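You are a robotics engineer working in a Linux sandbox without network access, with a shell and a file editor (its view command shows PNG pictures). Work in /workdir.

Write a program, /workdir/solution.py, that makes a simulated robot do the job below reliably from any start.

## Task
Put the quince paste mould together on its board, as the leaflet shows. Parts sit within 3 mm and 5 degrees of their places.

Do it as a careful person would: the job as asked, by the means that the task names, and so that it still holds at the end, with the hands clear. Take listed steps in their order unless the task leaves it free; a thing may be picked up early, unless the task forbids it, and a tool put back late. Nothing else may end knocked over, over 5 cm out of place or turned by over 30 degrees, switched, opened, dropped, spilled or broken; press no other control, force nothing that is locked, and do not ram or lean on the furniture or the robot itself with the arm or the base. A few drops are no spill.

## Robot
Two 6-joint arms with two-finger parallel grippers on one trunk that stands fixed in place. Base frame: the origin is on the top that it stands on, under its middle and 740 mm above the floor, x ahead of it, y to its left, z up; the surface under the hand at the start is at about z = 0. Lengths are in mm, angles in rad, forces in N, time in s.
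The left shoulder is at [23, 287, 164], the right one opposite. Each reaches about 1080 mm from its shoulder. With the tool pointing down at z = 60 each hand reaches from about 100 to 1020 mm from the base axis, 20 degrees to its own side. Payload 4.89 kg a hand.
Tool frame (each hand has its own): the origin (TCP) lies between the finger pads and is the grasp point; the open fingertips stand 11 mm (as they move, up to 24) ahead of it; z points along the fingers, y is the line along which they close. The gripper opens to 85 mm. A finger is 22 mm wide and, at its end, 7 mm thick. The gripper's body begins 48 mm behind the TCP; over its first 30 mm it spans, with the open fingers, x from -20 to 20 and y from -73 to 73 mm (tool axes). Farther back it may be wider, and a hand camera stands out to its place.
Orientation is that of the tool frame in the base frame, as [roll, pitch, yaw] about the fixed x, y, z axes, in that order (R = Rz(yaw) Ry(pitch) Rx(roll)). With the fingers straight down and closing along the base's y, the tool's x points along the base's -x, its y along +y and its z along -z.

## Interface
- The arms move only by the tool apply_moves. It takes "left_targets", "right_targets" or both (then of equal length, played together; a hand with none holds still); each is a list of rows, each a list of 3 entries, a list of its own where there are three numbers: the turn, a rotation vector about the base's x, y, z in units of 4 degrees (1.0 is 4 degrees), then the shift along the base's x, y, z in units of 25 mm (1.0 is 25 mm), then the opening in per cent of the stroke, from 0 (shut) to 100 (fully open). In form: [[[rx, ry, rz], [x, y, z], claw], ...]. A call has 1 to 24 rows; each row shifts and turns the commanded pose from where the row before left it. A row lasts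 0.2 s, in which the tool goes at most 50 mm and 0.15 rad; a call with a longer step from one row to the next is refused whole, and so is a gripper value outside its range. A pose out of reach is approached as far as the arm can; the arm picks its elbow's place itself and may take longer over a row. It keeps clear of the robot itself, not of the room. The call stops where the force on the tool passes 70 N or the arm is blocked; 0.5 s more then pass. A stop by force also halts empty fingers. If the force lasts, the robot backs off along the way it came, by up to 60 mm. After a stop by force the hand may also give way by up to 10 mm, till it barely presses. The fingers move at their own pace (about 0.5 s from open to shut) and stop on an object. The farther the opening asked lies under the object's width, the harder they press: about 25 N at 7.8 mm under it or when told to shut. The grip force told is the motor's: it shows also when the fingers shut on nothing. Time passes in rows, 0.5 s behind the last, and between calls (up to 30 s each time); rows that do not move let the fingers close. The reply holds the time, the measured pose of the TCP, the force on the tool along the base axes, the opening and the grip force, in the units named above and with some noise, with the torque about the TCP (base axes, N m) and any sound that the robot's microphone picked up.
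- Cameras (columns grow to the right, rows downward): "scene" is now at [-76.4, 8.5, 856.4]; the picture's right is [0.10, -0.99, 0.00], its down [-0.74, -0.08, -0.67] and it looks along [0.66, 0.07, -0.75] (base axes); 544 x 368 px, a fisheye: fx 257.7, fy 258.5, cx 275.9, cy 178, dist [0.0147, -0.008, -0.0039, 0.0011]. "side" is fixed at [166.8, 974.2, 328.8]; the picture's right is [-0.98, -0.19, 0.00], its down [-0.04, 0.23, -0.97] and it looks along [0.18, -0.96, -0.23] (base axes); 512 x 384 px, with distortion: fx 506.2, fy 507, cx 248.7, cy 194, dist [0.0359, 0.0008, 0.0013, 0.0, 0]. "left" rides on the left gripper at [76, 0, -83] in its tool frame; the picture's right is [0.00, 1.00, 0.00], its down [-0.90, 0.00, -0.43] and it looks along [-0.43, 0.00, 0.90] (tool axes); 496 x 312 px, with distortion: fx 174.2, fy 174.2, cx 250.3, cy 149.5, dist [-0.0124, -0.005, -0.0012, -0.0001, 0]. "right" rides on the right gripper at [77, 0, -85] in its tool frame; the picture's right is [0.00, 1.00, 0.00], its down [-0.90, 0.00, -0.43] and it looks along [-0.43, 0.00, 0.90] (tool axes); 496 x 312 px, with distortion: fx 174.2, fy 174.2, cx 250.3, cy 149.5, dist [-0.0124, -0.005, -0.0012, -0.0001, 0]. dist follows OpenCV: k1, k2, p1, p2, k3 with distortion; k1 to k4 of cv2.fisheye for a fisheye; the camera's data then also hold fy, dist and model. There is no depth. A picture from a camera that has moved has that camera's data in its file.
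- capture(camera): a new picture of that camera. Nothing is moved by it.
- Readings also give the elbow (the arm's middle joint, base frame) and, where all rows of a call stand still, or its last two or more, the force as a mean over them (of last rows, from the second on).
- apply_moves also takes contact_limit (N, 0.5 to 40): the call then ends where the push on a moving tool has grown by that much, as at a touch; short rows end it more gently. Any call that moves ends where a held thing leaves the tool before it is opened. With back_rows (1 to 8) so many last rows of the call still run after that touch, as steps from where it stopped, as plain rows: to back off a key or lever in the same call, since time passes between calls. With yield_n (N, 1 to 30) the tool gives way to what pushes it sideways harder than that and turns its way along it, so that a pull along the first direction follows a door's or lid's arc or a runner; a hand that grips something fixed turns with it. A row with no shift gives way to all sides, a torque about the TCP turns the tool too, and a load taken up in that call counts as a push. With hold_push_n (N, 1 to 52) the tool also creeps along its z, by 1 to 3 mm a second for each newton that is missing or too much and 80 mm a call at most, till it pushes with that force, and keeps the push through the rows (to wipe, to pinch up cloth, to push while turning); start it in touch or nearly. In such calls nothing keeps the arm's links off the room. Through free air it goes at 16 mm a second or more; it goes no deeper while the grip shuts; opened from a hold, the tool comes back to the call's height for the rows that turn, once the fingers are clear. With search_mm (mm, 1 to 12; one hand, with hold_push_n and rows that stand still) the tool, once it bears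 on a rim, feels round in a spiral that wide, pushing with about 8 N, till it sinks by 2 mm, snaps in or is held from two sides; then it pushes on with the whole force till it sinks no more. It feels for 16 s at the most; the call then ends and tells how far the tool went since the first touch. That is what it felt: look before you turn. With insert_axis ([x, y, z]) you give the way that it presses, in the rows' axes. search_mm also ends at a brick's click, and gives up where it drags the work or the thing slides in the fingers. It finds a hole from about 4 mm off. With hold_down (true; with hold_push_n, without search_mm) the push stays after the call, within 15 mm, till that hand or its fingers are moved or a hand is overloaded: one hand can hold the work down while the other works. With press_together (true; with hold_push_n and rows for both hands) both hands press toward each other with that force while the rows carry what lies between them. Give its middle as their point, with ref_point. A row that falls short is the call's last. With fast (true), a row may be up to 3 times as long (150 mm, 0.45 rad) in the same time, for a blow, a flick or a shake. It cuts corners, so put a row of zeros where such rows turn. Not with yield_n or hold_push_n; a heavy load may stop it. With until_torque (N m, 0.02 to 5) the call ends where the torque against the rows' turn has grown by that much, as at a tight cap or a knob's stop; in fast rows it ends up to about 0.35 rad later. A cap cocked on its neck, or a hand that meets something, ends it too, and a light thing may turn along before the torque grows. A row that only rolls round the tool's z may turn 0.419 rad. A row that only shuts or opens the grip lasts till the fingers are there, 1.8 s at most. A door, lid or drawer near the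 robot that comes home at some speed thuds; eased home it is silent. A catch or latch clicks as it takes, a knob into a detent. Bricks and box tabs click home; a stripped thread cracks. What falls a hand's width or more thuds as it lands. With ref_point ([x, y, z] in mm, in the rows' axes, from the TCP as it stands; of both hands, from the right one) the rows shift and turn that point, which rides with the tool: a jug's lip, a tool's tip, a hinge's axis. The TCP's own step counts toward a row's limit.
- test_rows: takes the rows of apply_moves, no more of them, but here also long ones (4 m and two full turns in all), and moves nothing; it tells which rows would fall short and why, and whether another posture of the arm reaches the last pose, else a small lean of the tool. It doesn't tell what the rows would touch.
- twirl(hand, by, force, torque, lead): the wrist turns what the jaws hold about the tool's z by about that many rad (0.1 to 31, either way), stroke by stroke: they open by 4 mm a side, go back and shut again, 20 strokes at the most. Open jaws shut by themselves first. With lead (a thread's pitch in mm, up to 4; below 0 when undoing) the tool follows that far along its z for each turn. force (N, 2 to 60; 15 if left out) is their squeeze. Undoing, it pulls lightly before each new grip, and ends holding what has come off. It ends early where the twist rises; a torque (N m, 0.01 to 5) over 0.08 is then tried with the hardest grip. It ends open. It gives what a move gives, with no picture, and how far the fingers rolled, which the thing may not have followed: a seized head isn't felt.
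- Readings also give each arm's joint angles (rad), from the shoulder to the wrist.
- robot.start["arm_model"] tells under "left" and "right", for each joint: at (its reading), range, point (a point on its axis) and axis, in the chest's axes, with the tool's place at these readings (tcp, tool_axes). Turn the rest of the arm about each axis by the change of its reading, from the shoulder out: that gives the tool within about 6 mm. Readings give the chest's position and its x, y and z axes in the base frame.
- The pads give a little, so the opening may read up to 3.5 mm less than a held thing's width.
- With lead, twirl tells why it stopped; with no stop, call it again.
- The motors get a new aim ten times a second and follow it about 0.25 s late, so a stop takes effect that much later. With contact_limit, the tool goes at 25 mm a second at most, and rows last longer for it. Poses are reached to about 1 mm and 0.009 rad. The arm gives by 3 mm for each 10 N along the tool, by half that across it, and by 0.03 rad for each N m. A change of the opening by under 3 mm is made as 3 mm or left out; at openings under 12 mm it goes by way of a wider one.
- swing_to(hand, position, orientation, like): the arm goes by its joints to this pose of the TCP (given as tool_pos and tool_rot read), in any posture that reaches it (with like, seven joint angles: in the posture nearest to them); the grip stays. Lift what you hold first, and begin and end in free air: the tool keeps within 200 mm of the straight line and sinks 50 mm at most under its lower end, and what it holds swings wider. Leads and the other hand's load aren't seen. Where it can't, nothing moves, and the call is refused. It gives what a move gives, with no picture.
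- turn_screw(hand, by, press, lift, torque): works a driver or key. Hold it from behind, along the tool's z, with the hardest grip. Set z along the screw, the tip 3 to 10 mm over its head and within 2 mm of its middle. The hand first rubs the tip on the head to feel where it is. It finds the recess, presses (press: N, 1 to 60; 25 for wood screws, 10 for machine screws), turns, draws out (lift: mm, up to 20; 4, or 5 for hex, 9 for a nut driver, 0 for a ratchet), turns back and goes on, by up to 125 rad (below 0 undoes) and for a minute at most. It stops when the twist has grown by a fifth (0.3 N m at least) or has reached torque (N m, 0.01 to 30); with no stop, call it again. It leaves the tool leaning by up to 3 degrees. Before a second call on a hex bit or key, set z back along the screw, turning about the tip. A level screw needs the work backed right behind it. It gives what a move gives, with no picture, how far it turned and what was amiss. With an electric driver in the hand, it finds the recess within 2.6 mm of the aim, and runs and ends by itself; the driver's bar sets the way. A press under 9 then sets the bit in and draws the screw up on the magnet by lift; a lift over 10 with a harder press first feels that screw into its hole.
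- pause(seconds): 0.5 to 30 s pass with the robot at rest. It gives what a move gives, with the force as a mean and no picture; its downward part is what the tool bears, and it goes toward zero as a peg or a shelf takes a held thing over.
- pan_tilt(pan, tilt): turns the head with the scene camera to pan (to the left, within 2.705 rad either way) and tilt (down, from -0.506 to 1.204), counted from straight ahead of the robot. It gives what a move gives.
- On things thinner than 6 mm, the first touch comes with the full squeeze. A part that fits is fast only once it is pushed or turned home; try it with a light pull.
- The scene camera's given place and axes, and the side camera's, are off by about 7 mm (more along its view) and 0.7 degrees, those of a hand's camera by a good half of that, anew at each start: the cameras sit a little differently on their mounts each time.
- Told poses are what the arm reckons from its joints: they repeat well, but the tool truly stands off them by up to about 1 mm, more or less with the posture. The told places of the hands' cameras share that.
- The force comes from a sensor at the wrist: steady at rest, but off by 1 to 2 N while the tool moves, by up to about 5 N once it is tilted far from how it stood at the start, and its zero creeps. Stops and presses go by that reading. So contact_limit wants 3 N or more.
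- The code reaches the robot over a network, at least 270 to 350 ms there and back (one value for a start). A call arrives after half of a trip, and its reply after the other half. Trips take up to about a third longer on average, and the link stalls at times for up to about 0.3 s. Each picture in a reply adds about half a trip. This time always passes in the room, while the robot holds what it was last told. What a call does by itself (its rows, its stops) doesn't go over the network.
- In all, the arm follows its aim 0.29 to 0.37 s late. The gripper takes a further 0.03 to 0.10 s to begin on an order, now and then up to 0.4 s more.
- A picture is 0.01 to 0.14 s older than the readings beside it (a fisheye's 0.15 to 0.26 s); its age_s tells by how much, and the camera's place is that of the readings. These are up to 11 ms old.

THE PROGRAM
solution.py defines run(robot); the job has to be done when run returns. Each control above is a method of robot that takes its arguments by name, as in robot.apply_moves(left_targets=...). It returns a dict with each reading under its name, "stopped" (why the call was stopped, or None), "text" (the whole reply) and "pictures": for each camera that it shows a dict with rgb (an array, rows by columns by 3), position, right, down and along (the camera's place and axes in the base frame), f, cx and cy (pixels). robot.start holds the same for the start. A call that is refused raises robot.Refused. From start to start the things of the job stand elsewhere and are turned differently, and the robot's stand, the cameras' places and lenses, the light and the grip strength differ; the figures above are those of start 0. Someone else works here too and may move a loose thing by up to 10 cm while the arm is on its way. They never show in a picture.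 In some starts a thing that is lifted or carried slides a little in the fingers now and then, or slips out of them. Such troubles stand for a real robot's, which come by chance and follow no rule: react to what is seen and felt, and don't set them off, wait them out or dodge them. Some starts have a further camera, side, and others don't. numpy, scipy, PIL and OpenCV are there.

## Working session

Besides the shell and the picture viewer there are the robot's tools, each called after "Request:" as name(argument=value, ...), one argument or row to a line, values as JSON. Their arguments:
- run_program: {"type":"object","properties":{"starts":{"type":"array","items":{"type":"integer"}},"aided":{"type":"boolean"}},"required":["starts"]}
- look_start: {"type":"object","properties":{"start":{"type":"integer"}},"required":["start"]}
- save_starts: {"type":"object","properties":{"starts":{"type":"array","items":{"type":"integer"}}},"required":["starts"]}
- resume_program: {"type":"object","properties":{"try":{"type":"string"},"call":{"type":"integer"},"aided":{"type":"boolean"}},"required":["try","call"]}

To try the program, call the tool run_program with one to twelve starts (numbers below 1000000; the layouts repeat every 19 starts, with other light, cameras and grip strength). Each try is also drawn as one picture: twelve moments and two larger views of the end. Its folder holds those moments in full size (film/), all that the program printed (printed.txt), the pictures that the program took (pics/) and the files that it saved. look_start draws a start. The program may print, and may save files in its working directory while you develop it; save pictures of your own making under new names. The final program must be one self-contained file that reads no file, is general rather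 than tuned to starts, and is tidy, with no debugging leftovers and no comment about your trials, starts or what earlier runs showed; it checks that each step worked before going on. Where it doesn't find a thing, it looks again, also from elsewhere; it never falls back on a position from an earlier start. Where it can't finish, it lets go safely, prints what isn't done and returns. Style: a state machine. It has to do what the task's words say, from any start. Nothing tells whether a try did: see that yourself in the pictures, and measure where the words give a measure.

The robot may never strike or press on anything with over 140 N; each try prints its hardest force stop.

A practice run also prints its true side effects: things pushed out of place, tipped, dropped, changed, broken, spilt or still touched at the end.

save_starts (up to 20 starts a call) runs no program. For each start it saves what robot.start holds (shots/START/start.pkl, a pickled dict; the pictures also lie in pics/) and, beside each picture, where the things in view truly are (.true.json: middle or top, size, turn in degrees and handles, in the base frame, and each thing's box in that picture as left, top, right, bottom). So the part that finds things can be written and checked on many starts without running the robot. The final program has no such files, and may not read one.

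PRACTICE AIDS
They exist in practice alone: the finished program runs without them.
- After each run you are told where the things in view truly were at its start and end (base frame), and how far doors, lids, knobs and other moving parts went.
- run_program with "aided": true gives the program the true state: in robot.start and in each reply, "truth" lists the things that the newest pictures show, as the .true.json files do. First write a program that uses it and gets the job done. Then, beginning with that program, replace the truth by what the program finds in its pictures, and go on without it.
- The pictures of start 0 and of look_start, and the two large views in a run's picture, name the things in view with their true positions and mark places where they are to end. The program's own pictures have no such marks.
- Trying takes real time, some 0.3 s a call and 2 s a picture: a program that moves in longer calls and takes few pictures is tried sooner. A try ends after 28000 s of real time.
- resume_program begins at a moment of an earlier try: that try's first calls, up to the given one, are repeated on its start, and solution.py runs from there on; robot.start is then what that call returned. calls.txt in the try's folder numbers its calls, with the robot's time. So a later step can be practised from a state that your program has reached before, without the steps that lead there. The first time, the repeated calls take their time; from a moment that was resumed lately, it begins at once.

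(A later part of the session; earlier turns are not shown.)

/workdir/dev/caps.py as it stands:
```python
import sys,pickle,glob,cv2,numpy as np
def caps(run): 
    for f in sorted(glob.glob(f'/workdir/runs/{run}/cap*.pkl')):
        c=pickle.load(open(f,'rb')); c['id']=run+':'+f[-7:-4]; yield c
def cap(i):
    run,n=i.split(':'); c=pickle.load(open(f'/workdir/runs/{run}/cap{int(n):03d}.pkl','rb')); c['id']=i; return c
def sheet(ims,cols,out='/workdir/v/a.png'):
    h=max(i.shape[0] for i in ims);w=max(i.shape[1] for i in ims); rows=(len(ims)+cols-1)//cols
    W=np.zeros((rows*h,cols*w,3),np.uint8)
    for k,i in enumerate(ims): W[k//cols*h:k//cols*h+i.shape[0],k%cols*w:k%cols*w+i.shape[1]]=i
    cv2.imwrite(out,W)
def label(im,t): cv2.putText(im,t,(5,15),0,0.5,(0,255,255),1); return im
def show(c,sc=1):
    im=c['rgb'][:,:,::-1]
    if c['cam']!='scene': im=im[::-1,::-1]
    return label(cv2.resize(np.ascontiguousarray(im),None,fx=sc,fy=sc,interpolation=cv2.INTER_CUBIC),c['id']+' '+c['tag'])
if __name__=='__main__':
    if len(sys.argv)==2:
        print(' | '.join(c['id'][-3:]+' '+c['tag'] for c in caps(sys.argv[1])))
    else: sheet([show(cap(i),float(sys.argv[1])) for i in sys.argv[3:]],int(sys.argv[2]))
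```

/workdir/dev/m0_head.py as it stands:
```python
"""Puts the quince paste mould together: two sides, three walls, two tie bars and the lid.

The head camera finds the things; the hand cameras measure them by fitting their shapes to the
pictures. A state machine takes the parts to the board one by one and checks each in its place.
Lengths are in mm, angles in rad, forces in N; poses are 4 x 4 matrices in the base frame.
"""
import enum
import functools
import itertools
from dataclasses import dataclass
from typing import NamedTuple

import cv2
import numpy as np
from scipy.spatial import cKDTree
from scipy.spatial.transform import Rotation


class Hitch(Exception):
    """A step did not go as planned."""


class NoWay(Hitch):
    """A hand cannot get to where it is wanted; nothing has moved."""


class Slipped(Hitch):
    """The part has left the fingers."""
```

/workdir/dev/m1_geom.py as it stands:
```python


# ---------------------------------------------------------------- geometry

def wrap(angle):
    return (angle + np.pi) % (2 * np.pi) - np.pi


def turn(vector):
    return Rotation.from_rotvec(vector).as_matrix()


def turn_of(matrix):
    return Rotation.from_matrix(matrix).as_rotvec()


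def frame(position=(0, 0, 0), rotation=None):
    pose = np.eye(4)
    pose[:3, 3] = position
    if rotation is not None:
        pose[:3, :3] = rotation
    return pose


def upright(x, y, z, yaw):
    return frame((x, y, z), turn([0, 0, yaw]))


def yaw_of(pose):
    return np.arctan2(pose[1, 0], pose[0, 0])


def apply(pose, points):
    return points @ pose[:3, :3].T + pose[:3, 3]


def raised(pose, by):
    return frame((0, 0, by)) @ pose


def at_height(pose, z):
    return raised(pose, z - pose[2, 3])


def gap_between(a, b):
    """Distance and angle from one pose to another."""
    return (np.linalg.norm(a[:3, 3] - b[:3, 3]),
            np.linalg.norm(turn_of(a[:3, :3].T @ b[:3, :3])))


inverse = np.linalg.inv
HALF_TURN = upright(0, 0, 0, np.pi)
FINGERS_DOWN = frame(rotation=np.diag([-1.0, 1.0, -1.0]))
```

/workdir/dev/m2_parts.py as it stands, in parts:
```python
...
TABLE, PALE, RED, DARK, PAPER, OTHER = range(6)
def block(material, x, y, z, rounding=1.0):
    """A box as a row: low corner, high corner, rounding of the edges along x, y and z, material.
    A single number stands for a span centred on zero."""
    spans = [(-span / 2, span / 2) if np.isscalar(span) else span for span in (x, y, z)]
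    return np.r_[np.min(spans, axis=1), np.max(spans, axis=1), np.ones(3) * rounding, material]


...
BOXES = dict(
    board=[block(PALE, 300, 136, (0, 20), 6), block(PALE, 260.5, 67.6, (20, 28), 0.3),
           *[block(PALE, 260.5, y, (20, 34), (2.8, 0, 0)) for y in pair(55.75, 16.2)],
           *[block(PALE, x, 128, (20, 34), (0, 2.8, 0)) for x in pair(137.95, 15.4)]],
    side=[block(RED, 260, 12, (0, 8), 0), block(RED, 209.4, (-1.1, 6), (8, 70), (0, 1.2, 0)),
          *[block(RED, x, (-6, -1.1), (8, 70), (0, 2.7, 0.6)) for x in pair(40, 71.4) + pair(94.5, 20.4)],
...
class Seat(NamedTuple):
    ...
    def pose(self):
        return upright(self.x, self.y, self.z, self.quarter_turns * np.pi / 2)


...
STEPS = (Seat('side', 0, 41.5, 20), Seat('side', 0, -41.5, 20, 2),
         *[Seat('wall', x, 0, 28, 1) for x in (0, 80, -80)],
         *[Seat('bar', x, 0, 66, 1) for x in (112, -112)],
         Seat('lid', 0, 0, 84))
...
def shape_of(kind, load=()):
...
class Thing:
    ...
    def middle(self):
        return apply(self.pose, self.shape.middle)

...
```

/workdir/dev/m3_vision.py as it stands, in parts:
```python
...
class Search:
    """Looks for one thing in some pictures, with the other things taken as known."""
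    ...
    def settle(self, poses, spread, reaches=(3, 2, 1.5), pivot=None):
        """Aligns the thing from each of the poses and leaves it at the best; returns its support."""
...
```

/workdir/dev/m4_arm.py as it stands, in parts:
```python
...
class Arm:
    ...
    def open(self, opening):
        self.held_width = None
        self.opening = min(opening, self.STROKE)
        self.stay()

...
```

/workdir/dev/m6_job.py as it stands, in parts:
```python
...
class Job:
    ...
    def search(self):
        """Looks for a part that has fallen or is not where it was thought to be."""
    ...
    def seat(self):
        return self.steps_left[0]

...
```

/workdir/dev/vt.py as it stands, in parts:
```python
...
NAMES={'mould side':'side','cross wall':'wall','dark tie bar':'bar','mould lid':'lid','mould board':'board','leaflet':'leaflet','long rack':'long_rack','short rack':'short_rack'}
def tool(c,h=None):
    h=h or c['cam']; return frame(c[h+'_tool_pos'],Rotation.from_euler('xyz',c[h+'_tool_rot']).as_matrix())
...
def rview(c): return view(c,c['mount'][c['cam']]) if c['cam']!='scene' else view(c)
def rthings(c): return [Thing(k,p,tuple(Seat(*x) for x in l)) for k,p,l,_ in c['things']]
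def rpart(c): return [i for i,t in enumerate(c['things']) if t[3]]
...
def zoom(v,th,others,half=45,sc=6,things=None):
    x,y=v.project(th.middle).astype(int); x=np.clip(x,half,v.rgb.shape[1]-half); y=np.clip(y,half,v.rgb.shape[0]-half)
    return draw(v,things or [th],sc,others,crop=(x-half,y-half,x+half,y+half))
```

```bash
cd /workdir; awk '$1>=441' runs/019_start43/log.txt | grep -vE "leaflet|rack" | cut -c1-200 | head -70; echo; awk '$1>=480' runs/019_start48/log.txt | grep -vE "leaflet|rack" | cut -c1-200 | head -90
```

```text
441   move {'hold_push_n': 10, 'insert_axis': [0, 0, -1]} None [ 359.2 -211.9  110.2] [-2.1, -1.2, 10.0] 14.1 
441   lowered bar True [-0.3  0.2 -0.1] slid -0.2
445 CHECK
449   cap 53 right
452   cap 54 right
452   board n=1 v=2 c=0.87 e=0.79 m=36047 x=2405 at [359.  -98.8  54. ] d [ 0.5 -0.2  0.   0.   0.   0. ] 
452   bar n=1 v=2 c=0.72 e=0.95 m=4336 x=336 at [ 359.3 -211.3   87.7] d [-0.2  0.4  0.7 -0.  -0.2  0. ] err [-1.7  0.7  0.7] tilt 0
452 CHOOSE
458   plan left 3.1 top True w 16 [  0.    0.   42.4 180.    0.    0. ] tilt 0 lean 0
458 INSPECT
466   cap 55 left
470   cap 56 left
470   board n=1 v=2 c=0.77 e=0.92 m=4039 x=306 at [366.3 -96.2  54. ] d [ 2.7 -7.3  0.   0.   0.   0.3] 
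470   board n=1 v=2 c=0.77 e=0.92 m=4039 x=306 at [366.3 -96.2  54. ] d [ 2.7 -7.3  0.   0.   0.   0.3] 
470   lid n=1 v=2 c=0.84 e=0.47 m=15482 x=634 at [585.1 297.8  19. ] d [ 4.3  1.1  0.   0.   0.  -0.4] err [7.1 2.8 0. ] tilt 0
470   lid n=1 v=2 c=0.94 e=0.94 m=19655 x=637 at [578.8 296.1  19. ] d [ 4.2 -5.5  0.   0.   0.  -0.4] err [0.8 1.1 0. ] tilt 0
470   lid n=1 v=2 c=0.94 e=0.95 m=19669 x=637 at [578.8 296.   19.7] d [ 0.   0.1  0.7  0.3  0.2 -0. ] err [0.8 1.  0.7] tilt 0
470   plan left 2.5 top True w 16 [  0.    0.   42.4 180.    0.    0. ] tilt 0 lean 0
470 PICK
475   cap 57 left
475   lid n=1 v=1 c=0.95 e=0.94 m=14178 x=271 at [578.5 296.   19.7] d [-0.1 -0.4  0.7 -0.2  0.  -0. ] err [0.5 1.  0.7] tilt 0
475   lid n=1 v=3 c=0.95 e=0.96 m=33843 x=911 at [578.6 296.   19.6] d [-0.   0.3 -0.   0.4  0.   0.1] err [0.6 1.  0.6] tilt 0
484 INSERT
491   cap 58 left
491   lid n=1 v=1 c=0.92 e=0.92 m=11426 x=216 at [366.6 -95.3 122.6] d [ 0.7 -0.3  0.1  0.  -0.1 -0. ] err [0.6 0.7 0.6] tilt 0
491   lid n=5 v=1 c=0.93 e=0.92 m=11449 x=216 at [366.6 -95.3 122.5] d [ 0.7 -0.3  2.9  0.  -0.2 -0. ] err [0.6 0.7 0.5] tilt 0
491   board n=1 v=1 c=0.74 e=0.38 m=5605 x=202 at [366.1 -96.4  54. ] d [-0.2  0.2  0.   0.   0.   0. ] 
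495   move {'contact_limit': 10} stopped in row 4 (left hand): the force on the tool changed by as much as was asked; the commanded pose now lies on the row's line, as far along as the tool got [366.3
496   move {'hold_push_n': 10, 'insert_axis': [0, 0, -1]} None [366.  -97.7 132.4] [-2.0, 2.7, 8.9] 15.9 
514   move {'hold_push_n': 12, 'insert_axis': [0, 0, -1], 'search_mm': 3} None [ 365.6 -100.5  132.1] [0.0, 0.1, 6.4] 15.9 clock: 513.6 left_tool_pos: [365.6, -100.5, 132.1] left_tool_rot: [3.131, 0.0
514   lowered lid False [-3.9 -0.3  5.8] slid -0.1
517   cap 59 left
517   lid n=1 v=1 c=0.93 e=0.92 m=11649 x=216 at [366.4 -95.8 123.5] d [ 0.5 -0.   0.2 -0.  -0.3  0.1] err [0.4 1.2 0.5] tilt 1
517   lid n=5 v=1 c=0.93 e=0.92 m=11646 x=216 at [366.4 -95.8 123.3] d [ 0.5 -0.   3.  -0.  -0.3  0.1] err [0.4 1.2 0.3] tilt 1
517   board n=1 v=1 c=0.79 e=0.33 m=5810 x=203 at [366.1 -96.8  54. ] d [-0.4  0.   0.   0.   0.   0. ] 
521   move {'contact_limit': 10} stopped in row 4 (left hand): the force on the tool changed by as much as was asked; the commanded pose now lies on the row's line, as far along as the tool got [366.4
523   move {'hold_push_n': 10, 'insert_axis': [0, 0, -1]} None [366.3 -98.4 132.2] [-2.1, -0.4, 6.9] 15.9 
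540   move {'hold_push_n': 12, 'insert_axis': [0, 0, -1], 'search_mm': 3} None [ 366.2 -101.3  131.7] [-0.4, 1.7, 5.5] 15.9 clock: 540.0 left_tool_pos: [366.2, -101.3, 131.7] left_tool_rot: [3.135, 0.
540   lowered lid False [-3.6 -0.7  5.6] slid -0.2
544   cap 60 left
544   lid n=1 v=1 c=0.92 e=0.92 m=11522 x=213 at [366.6 -96.9 122.8] d [-0.3 -0.4  0.3 -0.1  0.1  0.1] err [0.6 1.1 0.8] tilt 1
544   lid n=5 v=1 c=0.93 e=0.91 m=11514 x=213 at [366.6 -96.9 122.5] d [-0.3 -0.3  2.9 -0.1 -0.   0.1] err [0.6 1.1 0.5] tilt 1
544   board n=1 v=1 c=0.74 e=0.32 m=5353 x=209 at [365.8 -97.1  54. ] d [-0.3  0.3  0.   0.   0.   0.1] 
548   move {'contact_limit': 10} stopped in row 4 (left hand): the force on the tool changed by as much as was asked; the commanded pose now lies on the row's line, as far along as the tool got [365.7
550   move {'hold_push_n': 10, 'insert_axis': [0, 0, -1]} None [365.9 -98.5 132. ] [-1.8, 4.1, 10.6] 15.9 
567   move {'hold_push_n': 12, 'insert_axis': [0, 0, -1], 'search_mm': 3} None [ 365.9 -101.1  131.7] [0.4, 2.5, 7.2] 15.9 clock: 566.6 left_tool_pos: [365.9, -101.1, 131.7] left_tool_rot: [3.138, 0.0
567   lowered lid False [-3.3 -0.9  5.8] slid -0.3
569 HITCH Hitch('the lid does not go in') ['insert:1099']
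569 BACK_OFF
577   move {'contact_limit': 6} stopped in row 8 (left hand): the force on the tool changed by as much as was asked; the commanded pose now lies on the row's line, as far along as the tool got [ 219.6
580 SEARCH
585   cap 61 left
587   cap 62 left
592   cap 63 left
595   cap 64 left
599   cap 65 left
599   board n=1 v=5 c=0.84 e=0.85 m=77868 x=4657 at [360.8 -98.4  54. ] d [-1.3  5.   0.   0.   0.  -0.3] 
599   board n=1 v=5 c=0.84 e=0.85 m=77856 x=4657 at [360.8 -98.4  54. ] d [-1.3  5.   0.   0.   0.  -0.3] 
599   lid n=4 v=5 c=0.92 e=0.92 m=35222 x=1570 at [ 220.4 -120.1   19.9] d [ -21.1  140.5  -83.1    0.3    0.4 -179.2] err [1.4 0.9 0.9] tilt 0
599   lid n=4 v=5 c=0.92 e=0.91 m=35204 x=1570 at [ 220.4 -120.    19.7] d [ -0.    0.   -0.1  -0.1  -0.1 180. ] err [1.4 1.  0.7] tilt 0
599 CHOOSE

483   cap 56 left
483   lid n=1 v=1 c=0.96 e=0.92 m=14104 x=268 at [454.1 467.3  19.3] d [ 0.3 -0.3  0.3  0.1 -0.2  0.1] err [-0.9  1.3  0.3] tilt 0
483   lid n=1 v=3 c=0.95 e=0.94 m=33836 x=989 at [453.8 467.2  19.5] d [-0.1  0.2  0.3 -0.1  0.2 -0.1] err [-1.2  1.2  0.5] tilt 0
492 INSERT
504   cap 57 left
504   lid n=1 v=1 c=0.91 e=0.93 m=11635 x=217 at [262.7  54.1 122.7] d [-1.4 -1.4  0.3 -0.1 -0.2  0. ] err [-1.3  0.1  0.7] tilt 0
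504   lid n=5 v=1 c=0.92 e=0.92 m=11648 x=217 at [262.7  54.1 122.4] d [-1.4 -1.4  3.1 -0.1 -0.1  0. ] err [-1.3  0.1  0.4] tilt 0
504   board n=1 v=1 c=0.81 e=0.65 m=7408 x=218 at [263.1  53.5  54. ] d [-0.8 -1.5  0.   0.   0.   0.1] 
509   move {'hold_push_n': 10, 'insert_axis': [0, 0, -1]} None [264.4  51.2 131.3] [-2.4, -1.7, 9.4] 16.1 
526   move {'hold_push_n': 12, 'insert_axis': [0, 0, -1], 'search_mm': 3} None [264.6  48.7 130.5] [0.3, 1.9, 5.3] 16.1 clock: 526.5 left_tool_pos: [264.6, 48.7, 130.5] left_tool_rot: [3.131, -0.009, 
526   lowered lid False [3.  0.4 4.5] slid -0.3
530   cap 58 left
530   lid n=1 v=1 c=0.91 e=0.92 m=11828 x=217 at [263.   53.6 124.2] d [-0.1  0.1  1.2  0.  -0.2  0. ] err [-1.  -0.4  0.2] tilt 1
530   lid n=5 v=1 c=0.92 e=0.91 m=11792 x=217 at [263.   53.6 124. ] d [-0.1  0.   4.1  0.  -0.1  0. ] err [-1.  -0.4  0. ] tilt 1
530   board n=1 v=1 c=0.76 e=0.61 m=6822 x=221 at [263.3  53.6  54. ] d [-0.1  0.2  0.   0.   0.  -0.1] 
534   move {'contact_limit': 10} stopped in row 4 (left hand): the force on the tool changed by as much as was asked; the commanded pose now lies on the row's line, as far along as the tool got [265. 
536   move {'hold_push_n': 10, 'insert_axis': [0, 0, -1]} None [265.2  51.8 130.5] [-1.7, 1.3, 7.5] 16.1 
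553   move {'hold_push_n': 12, 'insert_axis': [0, 0, -1], 'search_mm': 3} None [263.7  53.6 129.3] [-0.7, -2.4, 5.3] 16.1 clock: 553.4 left_tool_pos: [263.7, 53.6, 129.3] left_tool_rot: [3.132, -0.004
553   lowered lid False [-1.7 -0.5  4.5] slid -1.3
557   cap 59 left
557   lid n=1 v=1 c=0.91 e=0.93 m=12070 x=218 at [262.9  53.9 124. ] d [ 0.   0.2  0.7  0.   0.  -0. ] err [-1.1 -0.1  0. ] tilt 1
557   lid n=5 v=1 c=0.92 e=0.92 m=12067 x=218 at [262.9  53.9 123.7] d [-0.   0.1  3.4  0.   0.1 -0.1] err [-1.1 -0.1 -0.3] tilt 1
557   board n=1 v=1 c=0.80 e=0.66 m=7157 x=220 at [263.   53.5  54. ] d [ 0.1 -0.3  0.   0.   0.  -0.1] 
561   move {'contact_limit': 10} stopped in row 4 (left hand): the force on the tool changed by as much as was asked; the commanded pose now lies on the row's line, as far along as the tool got [264.6
563   move {'hold_push_n': 10, 'insert_axis': [0, 0, -1]} None [264.7  51.9 129.8] [-1.6, 2.0, 9.0] 16.1 
580   move {'hold_push_n': 12, 'insert_axis': [0, 0, -1], 'search_mm': 3} None [265.   49.3 129.4] [-0.2, 4.9, 8.1] 16.1 clock: 580.1 left_tool_pos: [265.0, 49.3, 129.4] left_tool_rot: [3.135, -0.003,
580   lowered lid False [2.7 0.9 5.3] slid -0.7
583 HITCH Hitch('the lid does not go in') ['insert:1099']
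583 BACK_OFF
591   move {'contact_limit': 6} stopped in row 9 (left hand): the force on the tool changed by as much as was asked; the commanded pose now lies on the row's line, as far along as the tool got [111.4 
594 SEARCH
599   cap 60 left
602   cap 61 left
606   cap 62 left
618   cap 63 left
618   board n=1 v=4 c=0.87 e=0.87 m=63444 x=3896 at [259.5  54.3  54. ] d [-0.9 -3.4  0.   0.   0.  -1.8] 
618   board n=1 v=4 c=0.87 e=0.87 m=63391 x=3896 at [259.5  54.3  54. ] d [-0.9 -3.5  0.   0.   0.  -1.8] 
618   lid n=4 v=4 c=0.92 e=0.89 m=25928 x=1273 at [109.8 170.3  19.9] d [-116.6 -149.   -83.1    0.1    1.  -178. ] err [-1.2  1.3  0.9] tilt 0
618   lid n=4 v=4 c=0.93 e=0.88 m=25899 x=1273 at [109.9 170.3  19.6] d [  0.   -0.   -0.3  -0.   -0.4 180. ] err [-1.1  1.3  0.6] tilt 0
618 CHOOSE
618   plan left 1.5 top True w 16 [  0.    0.   42.4 180.    0.    0. ] tilt 0 lean 0
618 INSPECT
632   cap 64 left
636   cap 65 left
636   lid n=1 v=2 c=0.94 e=0.95 m=19950 x=812 at [109.6 169.9  19.5] d [ 0.3 -0.1  0.5  0.6  0.1  0.1] err [-1.4  0.9  0.5] tilt 0
636   plan left 1.5 top True w 16 [  0.    0.   42.4 180.    0.    0. ] tilt 0 lean 0
636 PICK
642   cap 66 left
642   lid n=1 v=1 c=0.94 e=0.89 m=13854 x=275 at [109.5 169.8  19.6] d [ 0.2 -0.1  0.6  0.1 -0.2  0. ] err [-1.5  0.8  0.6] tilt 0
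642   lid n=1 v=3 c=0.94 e=0.94 m=33526 x=996 at [109.6 169.9  19.6] d [-0.2  0.2  0.   0.3  0.2  0. ] err [-1.4  0.9  0.6] tilt 0
650 INSERT
660   cap 67 left
660   lid n=1 v=1 c=0.92 e=0.92 m=11444 x=221 at [259.4  56.  124.1] d [-1.5 -0.3  0.8 -0.  -0.   0. ] err [-0.6  1.   0.1] tilt 0
660   lid n=5 v=1 c=0.92 e=0.92 m=11445 x=221 at [259.4  56.  124. ] d [-1.6 -0.3  3.7 -0.  -0.1  0. ] err [-0.6  1.  -0. ] tilt 0
660   board n=1 v=1 c=0.81 e=0.82 m=7928 x=220 at [259.4  54.3  54. ] d [ 0.  -0.1  0.   0.   0.   0.2] 
665   move {'hold_push_n': 10, 'insert_axis': [0, 0, -1]} None [260.5  52.8 126. ] [-1.2, 2.6, 12.3] 16.1 
665   lowered lid True [-0.1  0.8  0.5] slid -0.8
669 CHECK
673   cap 68 left
676   cap 69 left
676   board n=1 v=2 c=0.76 e=0.89 m=12355 x=1265 at [260.3  54.1  54. ] d [ 0.2  0.9  0.   0.   0.  -0.2] 
676   lid n=1 v=2 c=0.91 e=0.94 m=10715 x=637 at [259.4  54.1 103.7] d [-0.  -0.9  0.7 -0.2 -0.   0.3] err [-0.6  1.1  0.7] tilt 0
676 CHOOSE
676 FINISH
```

```bash
cd /workdir; cat > dev/ins.py <<'E'
import sys,re,glob
for r in sorted(sum([glob.glob(f'/workdir/runs/{a}*') for a in sys.argv[1:]],[])):
    zs=[];hold=[];st=''
    for l in open(r+'/log.txt'):
        w=l.split()
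        if w[1].isupper(): st=w[1]; zs=[]; hold=[]
        if st!='INSERT': continue
        if w[1]=='move':
            m=re.findall(r'\[([^\]]*)\]',l.split('} ')[1]); zs.append(('S' if 'search' in l else 'P' if 'hold_push' in l else 'F',float(m[0].split()[2]),m[1]))
        elif ' n=1' in l: hold.append(re.sub(r' +',' ',' '.join(w[4:6])+' '+l[l.index(' d ')+3:].strip()))
        if w[1]=='lowered':
            e=[float(x) for x in re.search(r'\[(.*)\]',l)[1].split()]; z0=zs[-1][1]-e[2]
            print(r[-2:],w[2],w[3][0],e,'slid',w[-1],' '.join(f'{k}{z-z0:.1f}' for k,z,f in zs),'|',hold[0].replace(' tilt',' t'),'| B',hold[1][:13]); zs=[]; hold=[]
E
python3 dev/ins.py 018 019
```

```text
40 side T [-0.3, -0.0, -1.1] slid -0.1 P-1.1 | c=0.73 e=0.79 [-0.3 0.3 0.1 -0. 0. -0. ] err [-0.4 -1.3 -0.9] t 0 | B c=0.91 e=0.89
40 side T [0.2, -0.4, -0.3] slid 0.4 P-0.3 | c=0.80 e=0.81 [ 0.7 -0.3 -0.4 -0. -0.1 0. ] err [-0.3 -1.5 -0.4] t 0 | B c=0.94 e=0.86
40 wall T [0.6, 0.6, -0.6] slid -0.7 P-0.6 | c=0.68 e=0.77 [-0.9 1.5 0.7 0. 0.1 0.1] err [-0.4 -1.1 -0.9] t 1 | B c=0.86 e=0.93
40 wall T [-0.5, 0.2, -1.1] slid -1.1 P-1.1 | c=0.73 e=0.78 [-0.3 1.1 1.1 0. 0.1 0.1] err [-0.2 -1.4 -1. ] t 1 | B c=0.87 e=0.87
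40 wall T [-0.4, -0.1, -0.6] slid -0.4 P-0.6 | c=0.65 e=0.57 [-0.6 1. 0.4 0. 0.1 0. ] err [ 0.5 -0.8 -0.8] t 0 | B c=0.90 e=0.87
40 bar T [-0.5, -0.1, -0.3] slid 0.2 P-0.3 | c=0.71 e=0.84 [ 0.3 1.2 -0.2 0. -0.1 0. ] err [ 0.1 -1.3 -0.5] t 1 | B c=0.91 e=0.89
40 bar T [-0.5, -0.3, -0.4] slid 0.5 P-0.4 | c=0.70 e=0.86 [-0.1 -0. -0.5 0. -0. 0. ] err [-0.5 0.5 -0.8] t 0 | B c=0.91 e=0.83
40 lid T [-0.9, -0.4, 0.4] slid -0.9 P0.4 | c=0.91 e=0.93 [-1. 0.2 0.9 0. 0.2 -0. ] err [-0.1 -1.4 0.6] t 0 | B c=0.71 e=0.83
38 side T [-0.4, -0.3, 0.7] slid 0.3 P0.7 | c=0.85 e=0.71 [-0.4 -0.7 -0.3 0. -0. 0.1] err [0.3 0.7 1. ] t 0 | B c=0.93 e=0.84
38 side T [0.4, -0.4, -0.1] slid 0.4 P-0.1 | c=0.84 e=0.93 [-1.9 -0.2 -0.4 -0. 0.1 -0. ] err [ 0.4 0.8 -0.2] t 1 | B c=0.95 e=0.89
38 wall T [1.1, -1.0, -0.2] slid -0.4 P-0.2 | c=0.62 e=0.85 [-0.1 -0.3 0.4 -0. 0. -0. ] err [-0.3 0.7 -0.8] t 0 | B c=0.88 e=0.91
38 wall T [-0.2, -0.3, -0.6] slid -0.0 P-0.6 | c=0.61 e=0.66 [ 0.2 -0.5 0. 0. 0. -0. ] err [ 0.1 0.1 -0.4] t 1 | B c=0.88 e=0.87
38 wall T [-0.2, 0.2, -0.6] slid -0.9 P-0.6 | c=0.67 e=0.85 [ 0.1 -0.5 0.9 -0. 0.1 -0.1] err [-0.1 0.8 -1.4] t 0 | B c=0.91 e=0.90
42 side T [-2.7, -0.7, -1.4] slid 2.0 F9.4 P4.5 S-1.4 | c=0.86 e=0.80 [ 0.4 -0.9 -0.1 -0. -0. 0.1] err [-1.3 0.8 1. ] t 0 | B c=0.93 e=0.84
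42 side T [1.9, -1.1, -1.4] slid 5.2 F-0.1 P-0.2 S-1.4 | c=0.87 e=0.70 [-0.5 0.6 -0.8 0. 0.1 0.1] err [-1. 0.9 4.6] t 0 | B c=0.94 e=0.86
43 side T [-0.0, -0.2, 0.0] slid -0.4 P0.0 | c=0.88 e=0.84 [ 0. -0.3 0.4 -0. -0.1 0.1] err [1.4 0.7 0.6] t 0 | B c=0.94 e=0.81
43 side T [0.3, -0.8, 0.1] slid -0.1 F10.5 P5.9 S0.1 | c=0.90 e=0.75 [-0.4 0. 0.1 -0. 0.1 0.1] err [ 0.2 -0.2 0.2] t 0 | B c=0.95 e=0.88
43 wall T [-0.0, 1.0, -0.8] slid -0.4 P-0.8 | c=0.65 e=0.73 [ 0.3 -0.1 0.4 -0. 0. 0.1] err [ 2.2 -0.3 -1.4] t 0 | B c=0.90 e=0.90
43 wall T [0.8, -0.4, -0.4] slid -0.9 P-0.4 | c=0.63 e=0.83 [ 0.2 -0.3 0.9 -0. 0.1 -0.1] err [-1.4 0.9 -0.6] t 0 | B c=0.85 e=0.91
43 wall T [-0.4, -0.4, 0.2] slid -1.0 P0.2 | c=0.61 e=0.88 [ 0.1 -0.2 1. -0. 0.1 -0. ] err [-1.2 0.1 0.2] t 0 | B c=0.91 e=0.90
43 bar T [-0.2, -0.2, 0.3] slid -0.6 P0.3 | c=0.75 e=0.87 [ 2.3 -0.2 0.6 0. -0.1 -0. ] err [-1.1 0.1 0. ] t 0 | B c=0.84 e=0.94
43 bar T [-0.3, 0.2, -0.1] slid -0.2 P-0.1 | c=0.76 e=0.86 [ 0.4 -0.3 0.2 0. -0.1 -0. ] err [-1.6 0.3 -0.2] t 0 | B c=0.92 e=0.91
43 lid F [-3.9, -0.3, 5.8] slid -0.1 F6.4 P6.1 S5.8 | c=0.92 e=0.92 [ 0.7 -0.3 0.1 0. -0.1 -0. ] err [0.6 0.7 0.6] t 0 | B c=0.74 e=0.38
43 lid F [-3.6, -0.7, 5.6] slid -0.2 F6.1 P6.1 S5.6 | c=0.93 e=0.92 [ 0.5 -0. 0.2 -0. -0.3 0.1] err [0.4 1.2 0.5] t 1 | B c=0.79 e=0.33
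43 lid F [-3.3, -0.9, 5.8] slid -0.3 F6.2 P6.1 S5.8 | c=0.92 e=0.92 [-0.3 -0.4 0.3 -0.1 0.1 0.1] err [0.6 1.1 0.8] t 1 | B c=0.74 e=0.32
44 side T [-1.7, -0.5, -0.9] slid 0.2 F4.7 P4.7 S-0.9 | c=0.85 e=0.82 [ 0.4 0. -0.2 -0.1 0. 0.1] err [-0.4 0.2 -0.5] t 0 | B c=0.90 e=0.82
44 side T [0.4, 0.5, -5.1] slid -0.2 F9.6 P3.8 S-5.1 | c=0.79 e=0.90 [-1.1 0.7 0.2 0. -0. 0.2] err [-0.3 0.3 -0.9] t 0 | B c=0.88 e=0.73
46 side T [0.3, 0.0, -1.1] slid 0.5 P-1.1 | c=0.82 e=0.90 [ 0.3 0. -0.5 0. -0. -0.2] err [ 0.3 -1.7 -0.6] t 0 | B c=0.94 e=0.82
46 side T [0.1, 0.2, 0.1] slid 0.3 F8.8 P6.4 S0.1 | c=0.82 e=0.74 [-1.5 0.2 -0.3 -0. 0. -0.2] err [ 0.5 -0.8 0.3] t 0 | B c=0.93 e=0.83
46 wall T [0.4, -0.6, 0.8] slid -0.9 P0.8 | c=0.90 e=0.71 [ 0.4 -0.6 0.9 -0. -0.1 -0. ] err [ 0.9 -1.1 1.3] t 0 | B c=0.89 e=0.88
46 wall T [2.2, 1.9, -3.2] slid 0.2 F57.1 P49.3 S-3.2 | c=0.89 e=0.56 [-0.2 -0.4 -0.2 -0. -0. 0.1] err [ 2.2 -0.9 -1.7] t 0 | B c=0.89 e=0.87
46 wall T [2.9, 1.5, -2.3] slid 5.5 F-0.9 P-1.0 S-2.3 | c=0.89 e=0.52 [-0.1 -0.5 0.7 -0. -0. 0.1] err [ 1.5 -1.2 5.5] t 1 | B c=0.90 e=0.86
46 bar T [0.1, 0.2, -1.3] slid 1.3 P-1.3 | c=0.64 e=0.82 [ 0.3 -0.9 -1.3 0. 0.1 -0.2] err [ 1.8 -1.8 -1.5] t 1 | B c=0.90 e=0.85
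46 bar T [-0.5, -0.2, -0.1] slid -0.2 P-0.1 | c=0.71 e=0.80 [ 0.8 -1.3 0.2 -0. -0.1 -0.1] err [ 1.9 -1.5 0.1] t 2 | B c=0.89 e=0.80
48 side T [1.4, -0.2, -2.7] slid 2.8 F2.8 P2.8 S-2.7 | c=0.79 e=0.79 [ 0.6 -1.7 -0.2 0.1 0. 0.1] err [-1.8 -0. 0.4] t 1 | B c=0.94 e=0.80
48 side T [-1.0, -0.6, -0.5] slid -0.2 P-0.5 | c=0.76 e=0.85 [ 0.5 1.5 0.2 -0. -0. 0.1] err [-1.1 0.1 -0.7] t 0 | B c=0.89 e=0.76
48 wall T [0.7, -0.2, -1.6] slid -0.4 P-1.6 | c=0.82 e=0.78 [-0.1 0.2 0.4 -0. -0. -0. ] err [ 0.4 -0.1 -1.8] t 0 | B c=0.87 e=0.89
48 wall T [0.5, -0.6, -1.1] slid -0.5 P-1.1 | c=0.78 e=0.51 [ 0.2 -0. 0.5 0. -0.1 0. ] err [ 0.2 0.3 -1.1] t 0 | B c=0.88 e=0.88
48 wall T [0.5, -0.7, -0.9] slid -0.7 P-0.9 | c=0.86 e=0.67 [ 0.5 -0.3 0.7 0. -0.1 0. ] err [-0.4 -0.4 -1.5] t 0 | B c=0.89 e=0.85
48 bar T [0.2, -0.2, -1.0] slid 1.0 P-1.0 | c=0.67 e=0.89 [ 0.4 -0.1 -1. 0. 0.1 -0. ] err [ 0.3 0.2 -1.3] t 1 | B c=0.89 e=0.87
48 bar T [-0.4, 0.1, -0.9] slid 1.2 P-0.9 | c=0.67 e=0.82 [-0.4 -0.5 -1.2 -0. 0.2 -0. ] err [-0.9 -0.4 -0.5] t 0 | B c=0.87 e=0.90
48 lid F [3.0, 0.4, 4.5] slid -0.3 P5.3 S4.5 | c=0.91 e=0.93 [-1.4 -1.4 0.3 -0.1 -0.2 0. ] err [-1.3 0.1 0.7] t 0 | B c=0.81 e=0.65
48 lid F [-1.7, -0.5, 4.5] slid -1.3 F5.7 P5.7 S4.5 | c=0.91 e=0.92 [-0.1 0.1 1.2 0. -0.2 0. ] err [-1. -0.4 0.2] t 1 | B c=0.76 e=0.61
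48 lid F [2.7, 0.9, 5.3] slid -0.7 F6.0 P5.7 S5.3 | c=0.91 e=0.93 [ 0. 0.2 0.7 0. 0. -0. ] err [-1.1 -0.1 0. ] t 1 | B c=0.80 e=0.66
48 lid T [-0.1, 0.8, 0.5] slid -0.8 P0.5 | c=0.92 e=0.92 [-1.5 -0.3 0.8 -0. -0. 0. ] err [-0.6 1. 0.1] t 0 | B c=0.81 e=0.82
49 side T [0.5, 0.0, -0.0] slid 0.1 P0.0 | c=0.84 e=0.91 [ 0.6 0. -0.1 -0. 0.1 -0. ] err [ 0.5 -0. 0.1] t 0 | B c=0.93 e=0.86
49 side T [0.5, 0.4, -0.7] slid 0.1 P-0.7 | c=0.88 e=0.88 [ 0.8 0.6 -0.1 -0. 0.1 0. ] err [ 0.3 -1.1 -1.2] t 0 | B c=0.96 e=0.90
49 wall T [-0.2, -0.5, -0.6] slid 0.0 P-0.6 | c=0.57 e=0.59 [-0.1 0.4 -0. 0. -0. -0. ] err [ 0.3 -0.1 -0.5] t 0 | B c=0.89 e=0.91
49 wall T [-0.5, -0.4, -0.7] slid -0.8 P-0.7 | c=0.65 e=0.68 [ 0.2 -0. 0.8 -0. 0. 0. ] err [ 0.1 0.4 -0.6] t 0 | B c=0.89 e=0.93
49 wall T [-0.6, -0.8, -1.8] slid -0.7 P-1.8 | c=0.67 e=0.69 [ 0. -0. 0.7 -0. 0.1 -0.1] err [ 0.3 0.3 -1.5] t 0 | B c=0.91 e=0.91
51 side T [1.5, 0.1, -0.6] slid -0.1 P4.7 S-0.6 | c=0.86 e=0.75 [-0.9 -0.4 0.1 -0. -0. 0. ] err [-0.4 -1.4 -0. ] t 0 | B c=0.93 e=0.81
51 side T [2.4, 0.3, 0.8] slid 0.9 F6.6 P6.5 S0.8 | c=0.84 e=0.79 [ 1. 1. -0.9 -0. 0.1 0.1] err [ 0.5 -1.1 1.6] t 1 | B c=0.96 e=0.86
51 wall T [1.4, 0.1, -2.3] slid -0.4 F57.5 P46.8 S-2.3 | c=0.82 e=0.68 [0.1 0. 0.4 0. 0. 0. ] err [-0.9 0. -0.5] t 0 | B c=0.89 e=0.88
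```

```bash
cd /workdir/dev; cat > t15.py <<'E'
# offline accuracy of part fits, by kind and state
from vt import *
import glob,re
GOOD=['018_start40']+[f'019_start{n}' for n in (38,42,43,44,46,48,51)]
def sets(runs,kinds):
    for run in runs:
        cs=list(caps(run))
        for i,c in enumerate(cs):
            st=c['tag'].split()[0]; pi=rpart(c)
            if not pi or c['things'][pi[0]][0] not in kinds: continue
            if st=='pick': yield 'pick',cs[i-2:i+1]
            if st=='insert': yield 'hand',[c]
            if st=='check' and cs[i-1]['tag'].split()[0]=='check': yield 'check',cs[i-1:i+1]
def prep(st,cs):
    c=cs[-1]; things=rthings(c); part=things[rpart(c)[0]]; oth=[t for t in things if t is not part]
    tr=[x for cc in cs[::-1] for x in cc['truth'] if NAMES.get(x['name'])==part.kind]
    if st=='hand':
        ts=[x for x in c['truth'] if NAMES.get(x['name'])==part.kind]; x=min(ts,key=lambda x:np.linalg.norm(x['centre']-tool(c)[:3,3]))
    else: x=min(tr,key=lambda x:np.linalg.norm(x['centre']-part.middle))
    if st=='hand':
        g=dict(side=60.4,wall=54.4,bar=44.4,lid=42.4)[part.kind]
        part.pose=tool(c)@inverse(frame((0,0,g),np.diag([1,-1,-1.])))
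        if part.kind=='side':
            b=[t for t in oth if t.kind=='board'][0]; seat=[s for s in STEPS if s not in b.load][0]
            if (b.pose@seat.pose)[:3,0]@part.pose[:3,0]<0: part.pose=part.pose@HALF_TURN
        part.pose=raised(part.pose,x['centre'][2]-part.middle[2])
    return part,oth,[rview(c) for c in cs],np.array(x['centre'],float),c
def evaluate(data,show=False):
    res={}
    for st,(part,oth,vs,tc,c),p0 in data:
        part.pose=p0; s=Search(part,vs,oth,None)
        if st=='hand': r=s.settle([p0],(1.5,.7,1.5,.004,.01,.005),pivot=tool(c))
        else: r=s.settle([p0],(3,3,2,.03,.03,.03),(4,3,2,1.5))
        e=part.pose[:3,:3].T@(part.middle-tc); tilt=np.degrees(turn_of(p0[:3,:3].T@part.pose[:3,:3]))
        res.setdefault((part.kind,st),[]).append(np.r_[e,tilt,r.colours,r.edges])
        if show: print(c['id'],part.kind,st,res[part.kind,st][-1])
    for k,v in sorted(res.items()): v=np.array(v); print(k,len(v),'mean',v.mean(0)[[2,6,7]],'rms',np.sqrt((v[:,:6]**2).mean(0)),'zsd %.2f'%v[:,2].std(),'min c,e',v[:,6:].min(0))
def load(kinds,runs=GOOD):
    out=[]
    for st,cs in sets(runs,kinds): d=prep(st,cs); out.append((st,d,d[0].pose))
    return out
if __name__=='__main__':
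    data=load(sys.argv[1:]); evaluate(data)
E
python3 t15.py side wall bar lid
```

```text
('bar', 'check') 8 mean [0.08 0.7  0.94] rms [1.06 0.99 0.45 0.14 0.32 0.06] zsd 0.45 min c,e [0.64 0.92]
('bar', 'hand') 8 mean [-0.57  0.67  0.85] rms [1.22 0.95 0.79 0.01 0.12 0.08] zsd 0.54 min c,e [0.62 0.8 ]
('bar', 'pick') 8 mean [-0.18  0.4   0.96] rms [1.   0.83 0.32 0.47 0.48 0.07] zsd 0.26 min c,e [0.4  0.94]
('lid', 'check') 2 mean [0.59 0.94 0.91] rms [1.28 0.43 0.61 0.27 0.15 0.1 ] zsd 0.14 min c,e [0.93 0.89]
('lid', 'hand') 8 mean [0.44 0.95 0.92] rms [0.89 0.76 0.51 0.07 0.23 0.08] zsd 0.25 min c,e [0.93 0.91]
('lid', 'pick') 5 mean [0.5  0.4  0.94] rms [1.   0.99 0.51 0.23 0.14 0.11] zsd 0.13 min c,e [0.4  0.89]
('side', 'check') 15 mean [-0.22  0.82  0.82] rms [0.91 0.76 0.36 0.33 0.26 0.58] zsd 0.28 min c,e [0.65 0.75]
('side', 'hand') 16 mean [-0.07  0.82  0.76] rms [13.78  0.81  0.32  0.03  0.06  0.12] zsd 0.32 min c,e [0.65 0.38]
('side', 'pick') 16 mean [0.17 0.81 0.9 ] rms [0.8  0.9  0.51 0.4  0.4  0.05] zsd 0.48 min c,e [0.75 0.84]
('wall', 'check') 16 mean [-1.86  0.81  0.89] rms [1.7  0.85 1.9  0.11 0.14 0.28] zsd 0.37 min c,e [0.78 0.86]
('wall', 'hand') 16 mean [-0.11  0.85  0.72] rms [1.25 0.78 0.53 0.01 0.06 0.05] zsd 0.52 min c,e [0.77 0.52]
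('wall', 'pick') 16 mean [-1.8   0.44  0.85] rms [0.75 1.17 1.86 0.35 0.36 0.33] zsd 0.45 min c,e [0.4 0.8]
```

```bash
cd /workdir/dev; cat > t16.py <<'E'
from t15 import *
data=load(['wall'],['019_start43','019_start46']); ims=[]
for st,(part,oth,vs,tc,c),p0 in [data[i] for i in (0,2,9,11)]:
    print(st,[ (x['size'],x['centre'],x['foot_top_z']) for x in c['truth'] if x['name']=='cross wall'][:3])
    s=Search(part,vs,oth,None); s.settle([p0],(3,3,2,.03,.03,.03),(4,3,2,1.5)); part.pose=raised(part.pose,1.8)
    for v in vs[:2]: ims.append(zoom(v,part,oth,half=48,sc=5))
sheet(ims,4)
E
python3 t16.py
```

```text
pick [([80.0, 8.0, 61.0], [359.0, -320.0, 43.0], [12.0, 73.0]), ([80.0, 8.0, 61.0], [350.0, -369.0, 43.0], [12.0, 73.0]), ([80.0, 8.0, 61.0], [342.0, -418.0, 43.0], [12.0, 73.0])]
check [([80.0, 8.0, 61.0], [360.0, -100.0, 59.0], [28.0, 89.0]), ([80.0, 8.0, 61.0], [350.0, -368.0, 43.0], [12.0, 73.0]), ([80.0, 8.0, 61.0], [342.0, -418.0, 43.0], [12.0, 73.0])]
pick [([80.0, 8.0, 61.0], [203.0, -201.0, 43.0], [12.0, 73.0]), ([80.0, 8.0, 61.0], [205.0, -251.0, 43.0], [12.0, 73.0]), ([80.0, 8.0, 61.0], [208.0, -301.0, 43.0], [12.0, 73.0])]
check [([80.0, 8.0, 61.0], [360.0, -52.0, 59.0], [28.0, 89.0]), ([80.0, 8.0, 61.0], [205.0, -252.0, 43.0], [12.0, 73.0]), ([80.0, 8.0, 61.0], [207.0, -302.0, 43.0], [12.0, 73.0])]
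```

View /workdir/v/a.png

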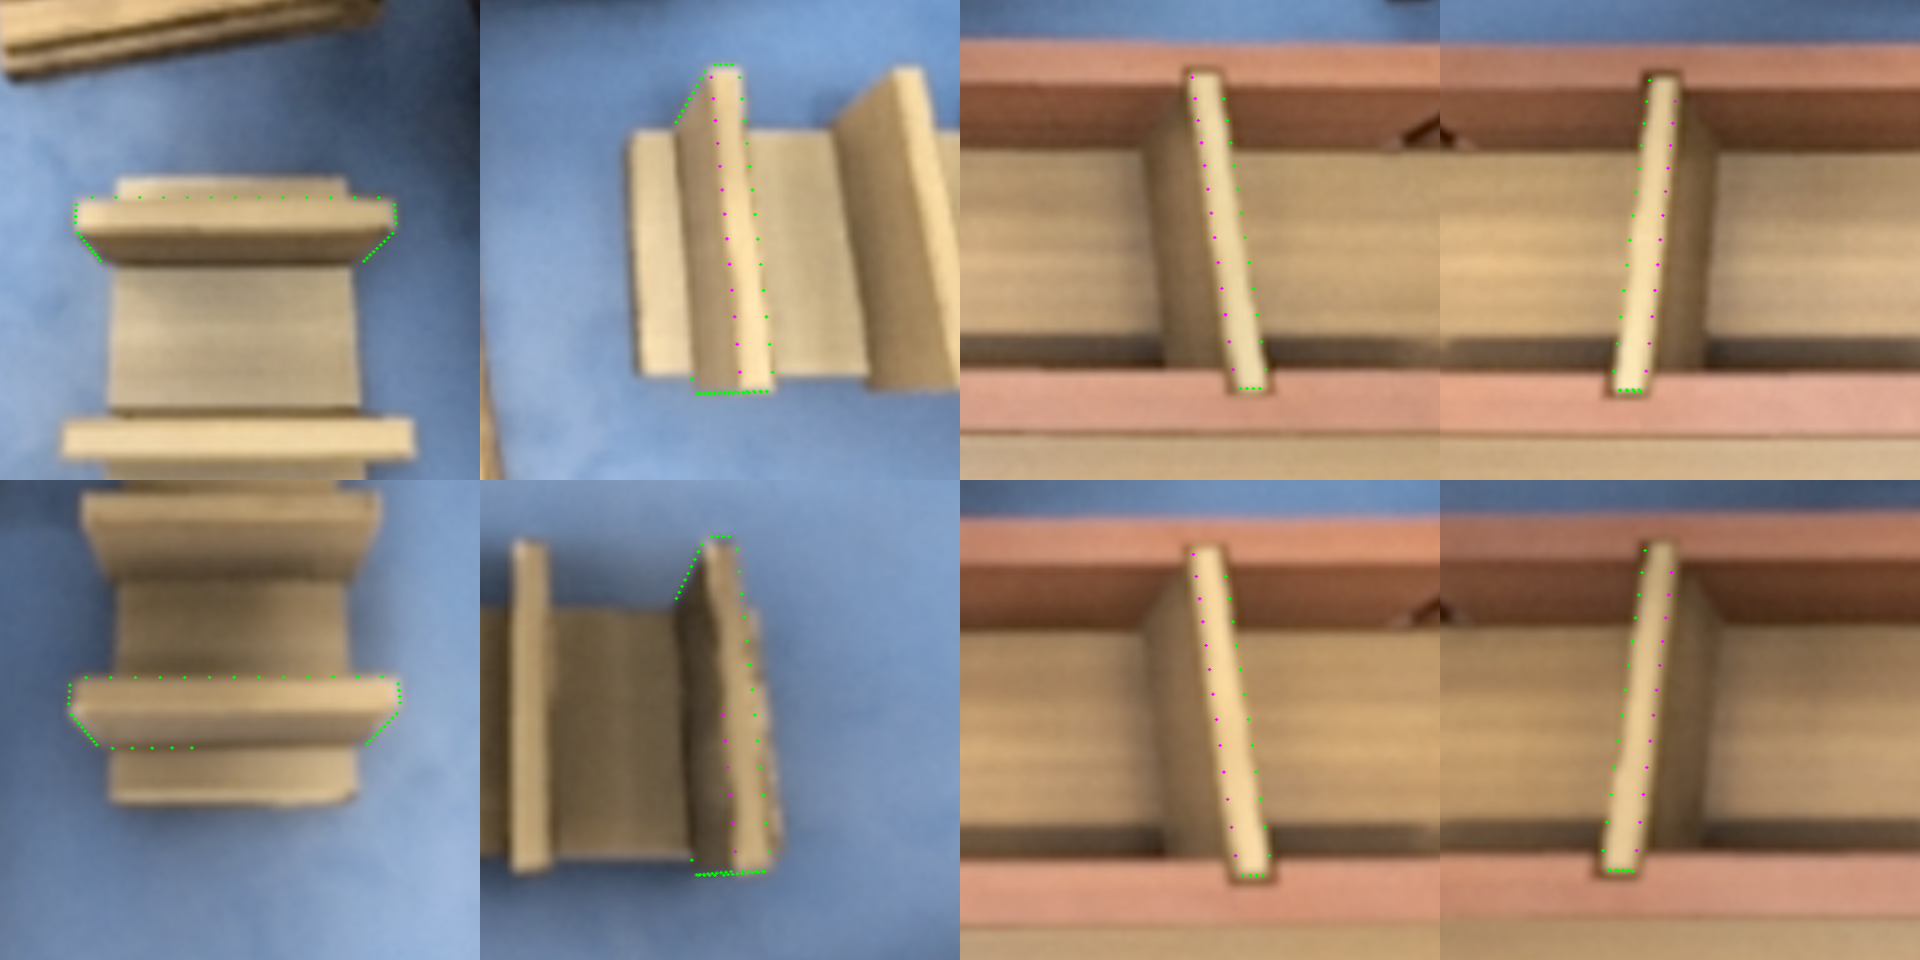

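```bash
cd /workdir/dev; cat > t17.py <<'E'
from t15 import *
import vt
data=load(['wall'])
for L,W,r in [(80,7.6,(0,1.3,0)),(80,8,(1,1,1)),(80,8,(1.5,1.5,1.5)),(80,8,(2,2,1)),(79.4,7.6,(1,1,1)),(79,7.4,(.5,.5,.5)),(80,7.6,(1.5,1.5,1)),(80,7.2,(1,1.3,0)),(79.2,7.2,(1,1,0))]:
    vt.BOXES['wall']=[block(PALE,L,W,(0,61),r)]; vt.shape_of.cache_clear(); print(L,W,r); evaluate(data)
E
python3 t17.py | cut -c1-130
```

```text
80 7.6 (0, 1.3, 0)
('wall', 'check') 16 mean [-1.86  0.81  0.89] rms [1.7  0.85 1.9  0.11 0.14 0.28] zsd 0.37 min c,e [0.78 0.86]
('wall', 'hand') 16 mean [-0.11  0.85  0.72] rms [1.25 0.78 0.53 0.01 0.06 0.05] zsd 0.52 min c,e [0.77 0.52]
('wall', 'pick') 16 mean [-1.8   0.44  0.85] rms [0.75 1.17 1.86 0.35 0.36 0.33] zsd 0.45 min c,e [0.4 0.8]
80 8 (1, 1, 1)
('wall', 'check') 16 mean [-1.67  0.79  0.89] rms [1.73 0.84 1.71 0.1  0.14 0.29] zsd 0.37 min c,e [0.76 0.85]
('wall', 'hand') 16 mean [-0.26  0.84  0.74] rms [1.2  0.82 0.61 0.01 0.07 0.05] zsd 0.56 min c,e [0.77 0.58]
('wall', 'pick') 16 mean [-1.83  0.44  0.85] rms [0.76 1.14 1.9  0.46 0.36 0.32] zsd 0.52 min c,e [0.4  0.77]
80 8 (1.5, 1.5, 1.5)
('wall', 'check') 16 mean [-1.37  0.79  0.89] rms [1.71 0.84 1.42 0.1  0.15 0.3 ] zsd 0.37 min c,e [0.76 0.85]
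('wall', 'hand') 16 mean [-0.13  0.84  0.75] rms [1.22 0.82 0.51 0.01 0.05 0.05] zsd 0.49 min c,e [0.77 0.59]
('wall', 'pick') 16 mean [-1.66  0.44  0.85] rms [0.79 1.14 1.75 0.47 0.38 0.35] zsd 0.57 min c,e [0.4  0.76]
80 8 (2, 2, 1)
('wall', 'check') 16 mean [-1.05  0.78  0.89] rms [1.7  0.85 1.12 0.09 0.15 0.3 ] zsd 0.37 min c,e [0.74 0.87]
('wall', 'hand') 16 mean [-0.03  0.84  0.76] rms [1.22 0.82 0.5  0.01 0.04 0.05] zsd 0.50 min c,e [0.76 0.59]
('wall', 'pick') 16 mean [-1.46  0.44  0.86] rms [0.76 1.14 1.57 0.46 0.38 0.32] zsd 0.56 min c,e [0.4  0.78]
79.4 7.6 (1, 1, 1)
('wall', 'check') 16 mean [-1.24  0.8   0.88] rms [1.57 0.84 1.31 0.1  0.2  0.32] zsd 0.42 min c,e [0.75 0.85]
('wall', 'hand') 16 mean [-0.04  0.85  0.68] rms [1.32 0.76 0.48 0.02 0.05 0.05] zsd 0.47 min c,e [0.77 0.45]
('wall', 'pick') 16 mean [-1.45  0.44  0.86] rms [0.78 1.16 1.52 0.42 0.36 0.39] zsd 0.46 min c,e [0.4 0.8]
79 7.4 (0.5, 0.5, 0.5)
('wall', 'check') 16 mean [-1.36  0.82  0.88] rms [1.34 0.85 1.42 0.1  0.18 0.32] zsd 0.40 min c,e [0.77 0.86]
('wall', 'hand') 16 mean [0.05 0.85 0.64] rms [1.29 0.74 0.53 0.02 0.05 0.06] zsd 0.53 min c,e [0.78 0.43]
('wall', 'pick') 16 mean [-1.44  0.44  0.85] rms [0.77 1.17 1.51 0.38 0.36 0.44] zsd 0.46 min c,e [0.4 0.8]
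80 7.6 (1.5, 1.5, 1)
('wall', 'check') 16 mean [-0.94  0.79  0.89] rms [1.74 0.85 1.   0.09 0.16 0.31] zsd 0.36 min c,e [0.75 0.86]
('wall', 'hand') 16 mean [-0.03  0.84  0.69] rms [1.29 0.76 0.51 0.02 0.06 0.05] zsd 0.50 min c,e [0.77 0.48]
('wall', 'pick') 16 mean [-1.44  0.44  0.86] rms [0.77 1.16 1.49 0.39 0.42 0.38] zsd 0.37 min c,e [0.4  0.81]
80 7.2 (1, 1.3, 0)
('wall', 'check') 16 mean [-0.82  0.79  0.88] rms [1.74 0.86 0.88 0.1  0.16 0.31] zsd 0.33 min c,e [0.75 0.84]
('wall', 'hand') 16 mean [0.05 0.85 0.63] rms [1.25 0.73 0.58 0.02 0.06 0.05] zsd 0.58 min c,e [0.77 0.41]
('wall', 'pick') 16 mean [-1.35  0.44  0.86] rms [0.74 1.18 1.44 0.34 0.38 0.45] zsd 0.52 min c,e [0.4  0.82]
79.2 7.2 (1, 1, 0)
('wall', 'check') 16 mean [-0.8   0.8   0.87] rms [1.5  0.85 0.88 0.1  0.18 0.33] zsd 0.36 min c,e [0.76 0.83]
('wall', 'hand') 16 mean [0.02 0.85 0.61] rms [1.27 0.74 0.43 0.02 0.04 0.05] zsd 0.43 min c,e [0.78 0.4 ]
('wall', 'pick') 16 mean [-1.22  0.44  0.86] rms [0.75 1.18 1.33 0.35 0.39 0.5 ] zsd 0.52 min c,e [0.4  0.81]
```

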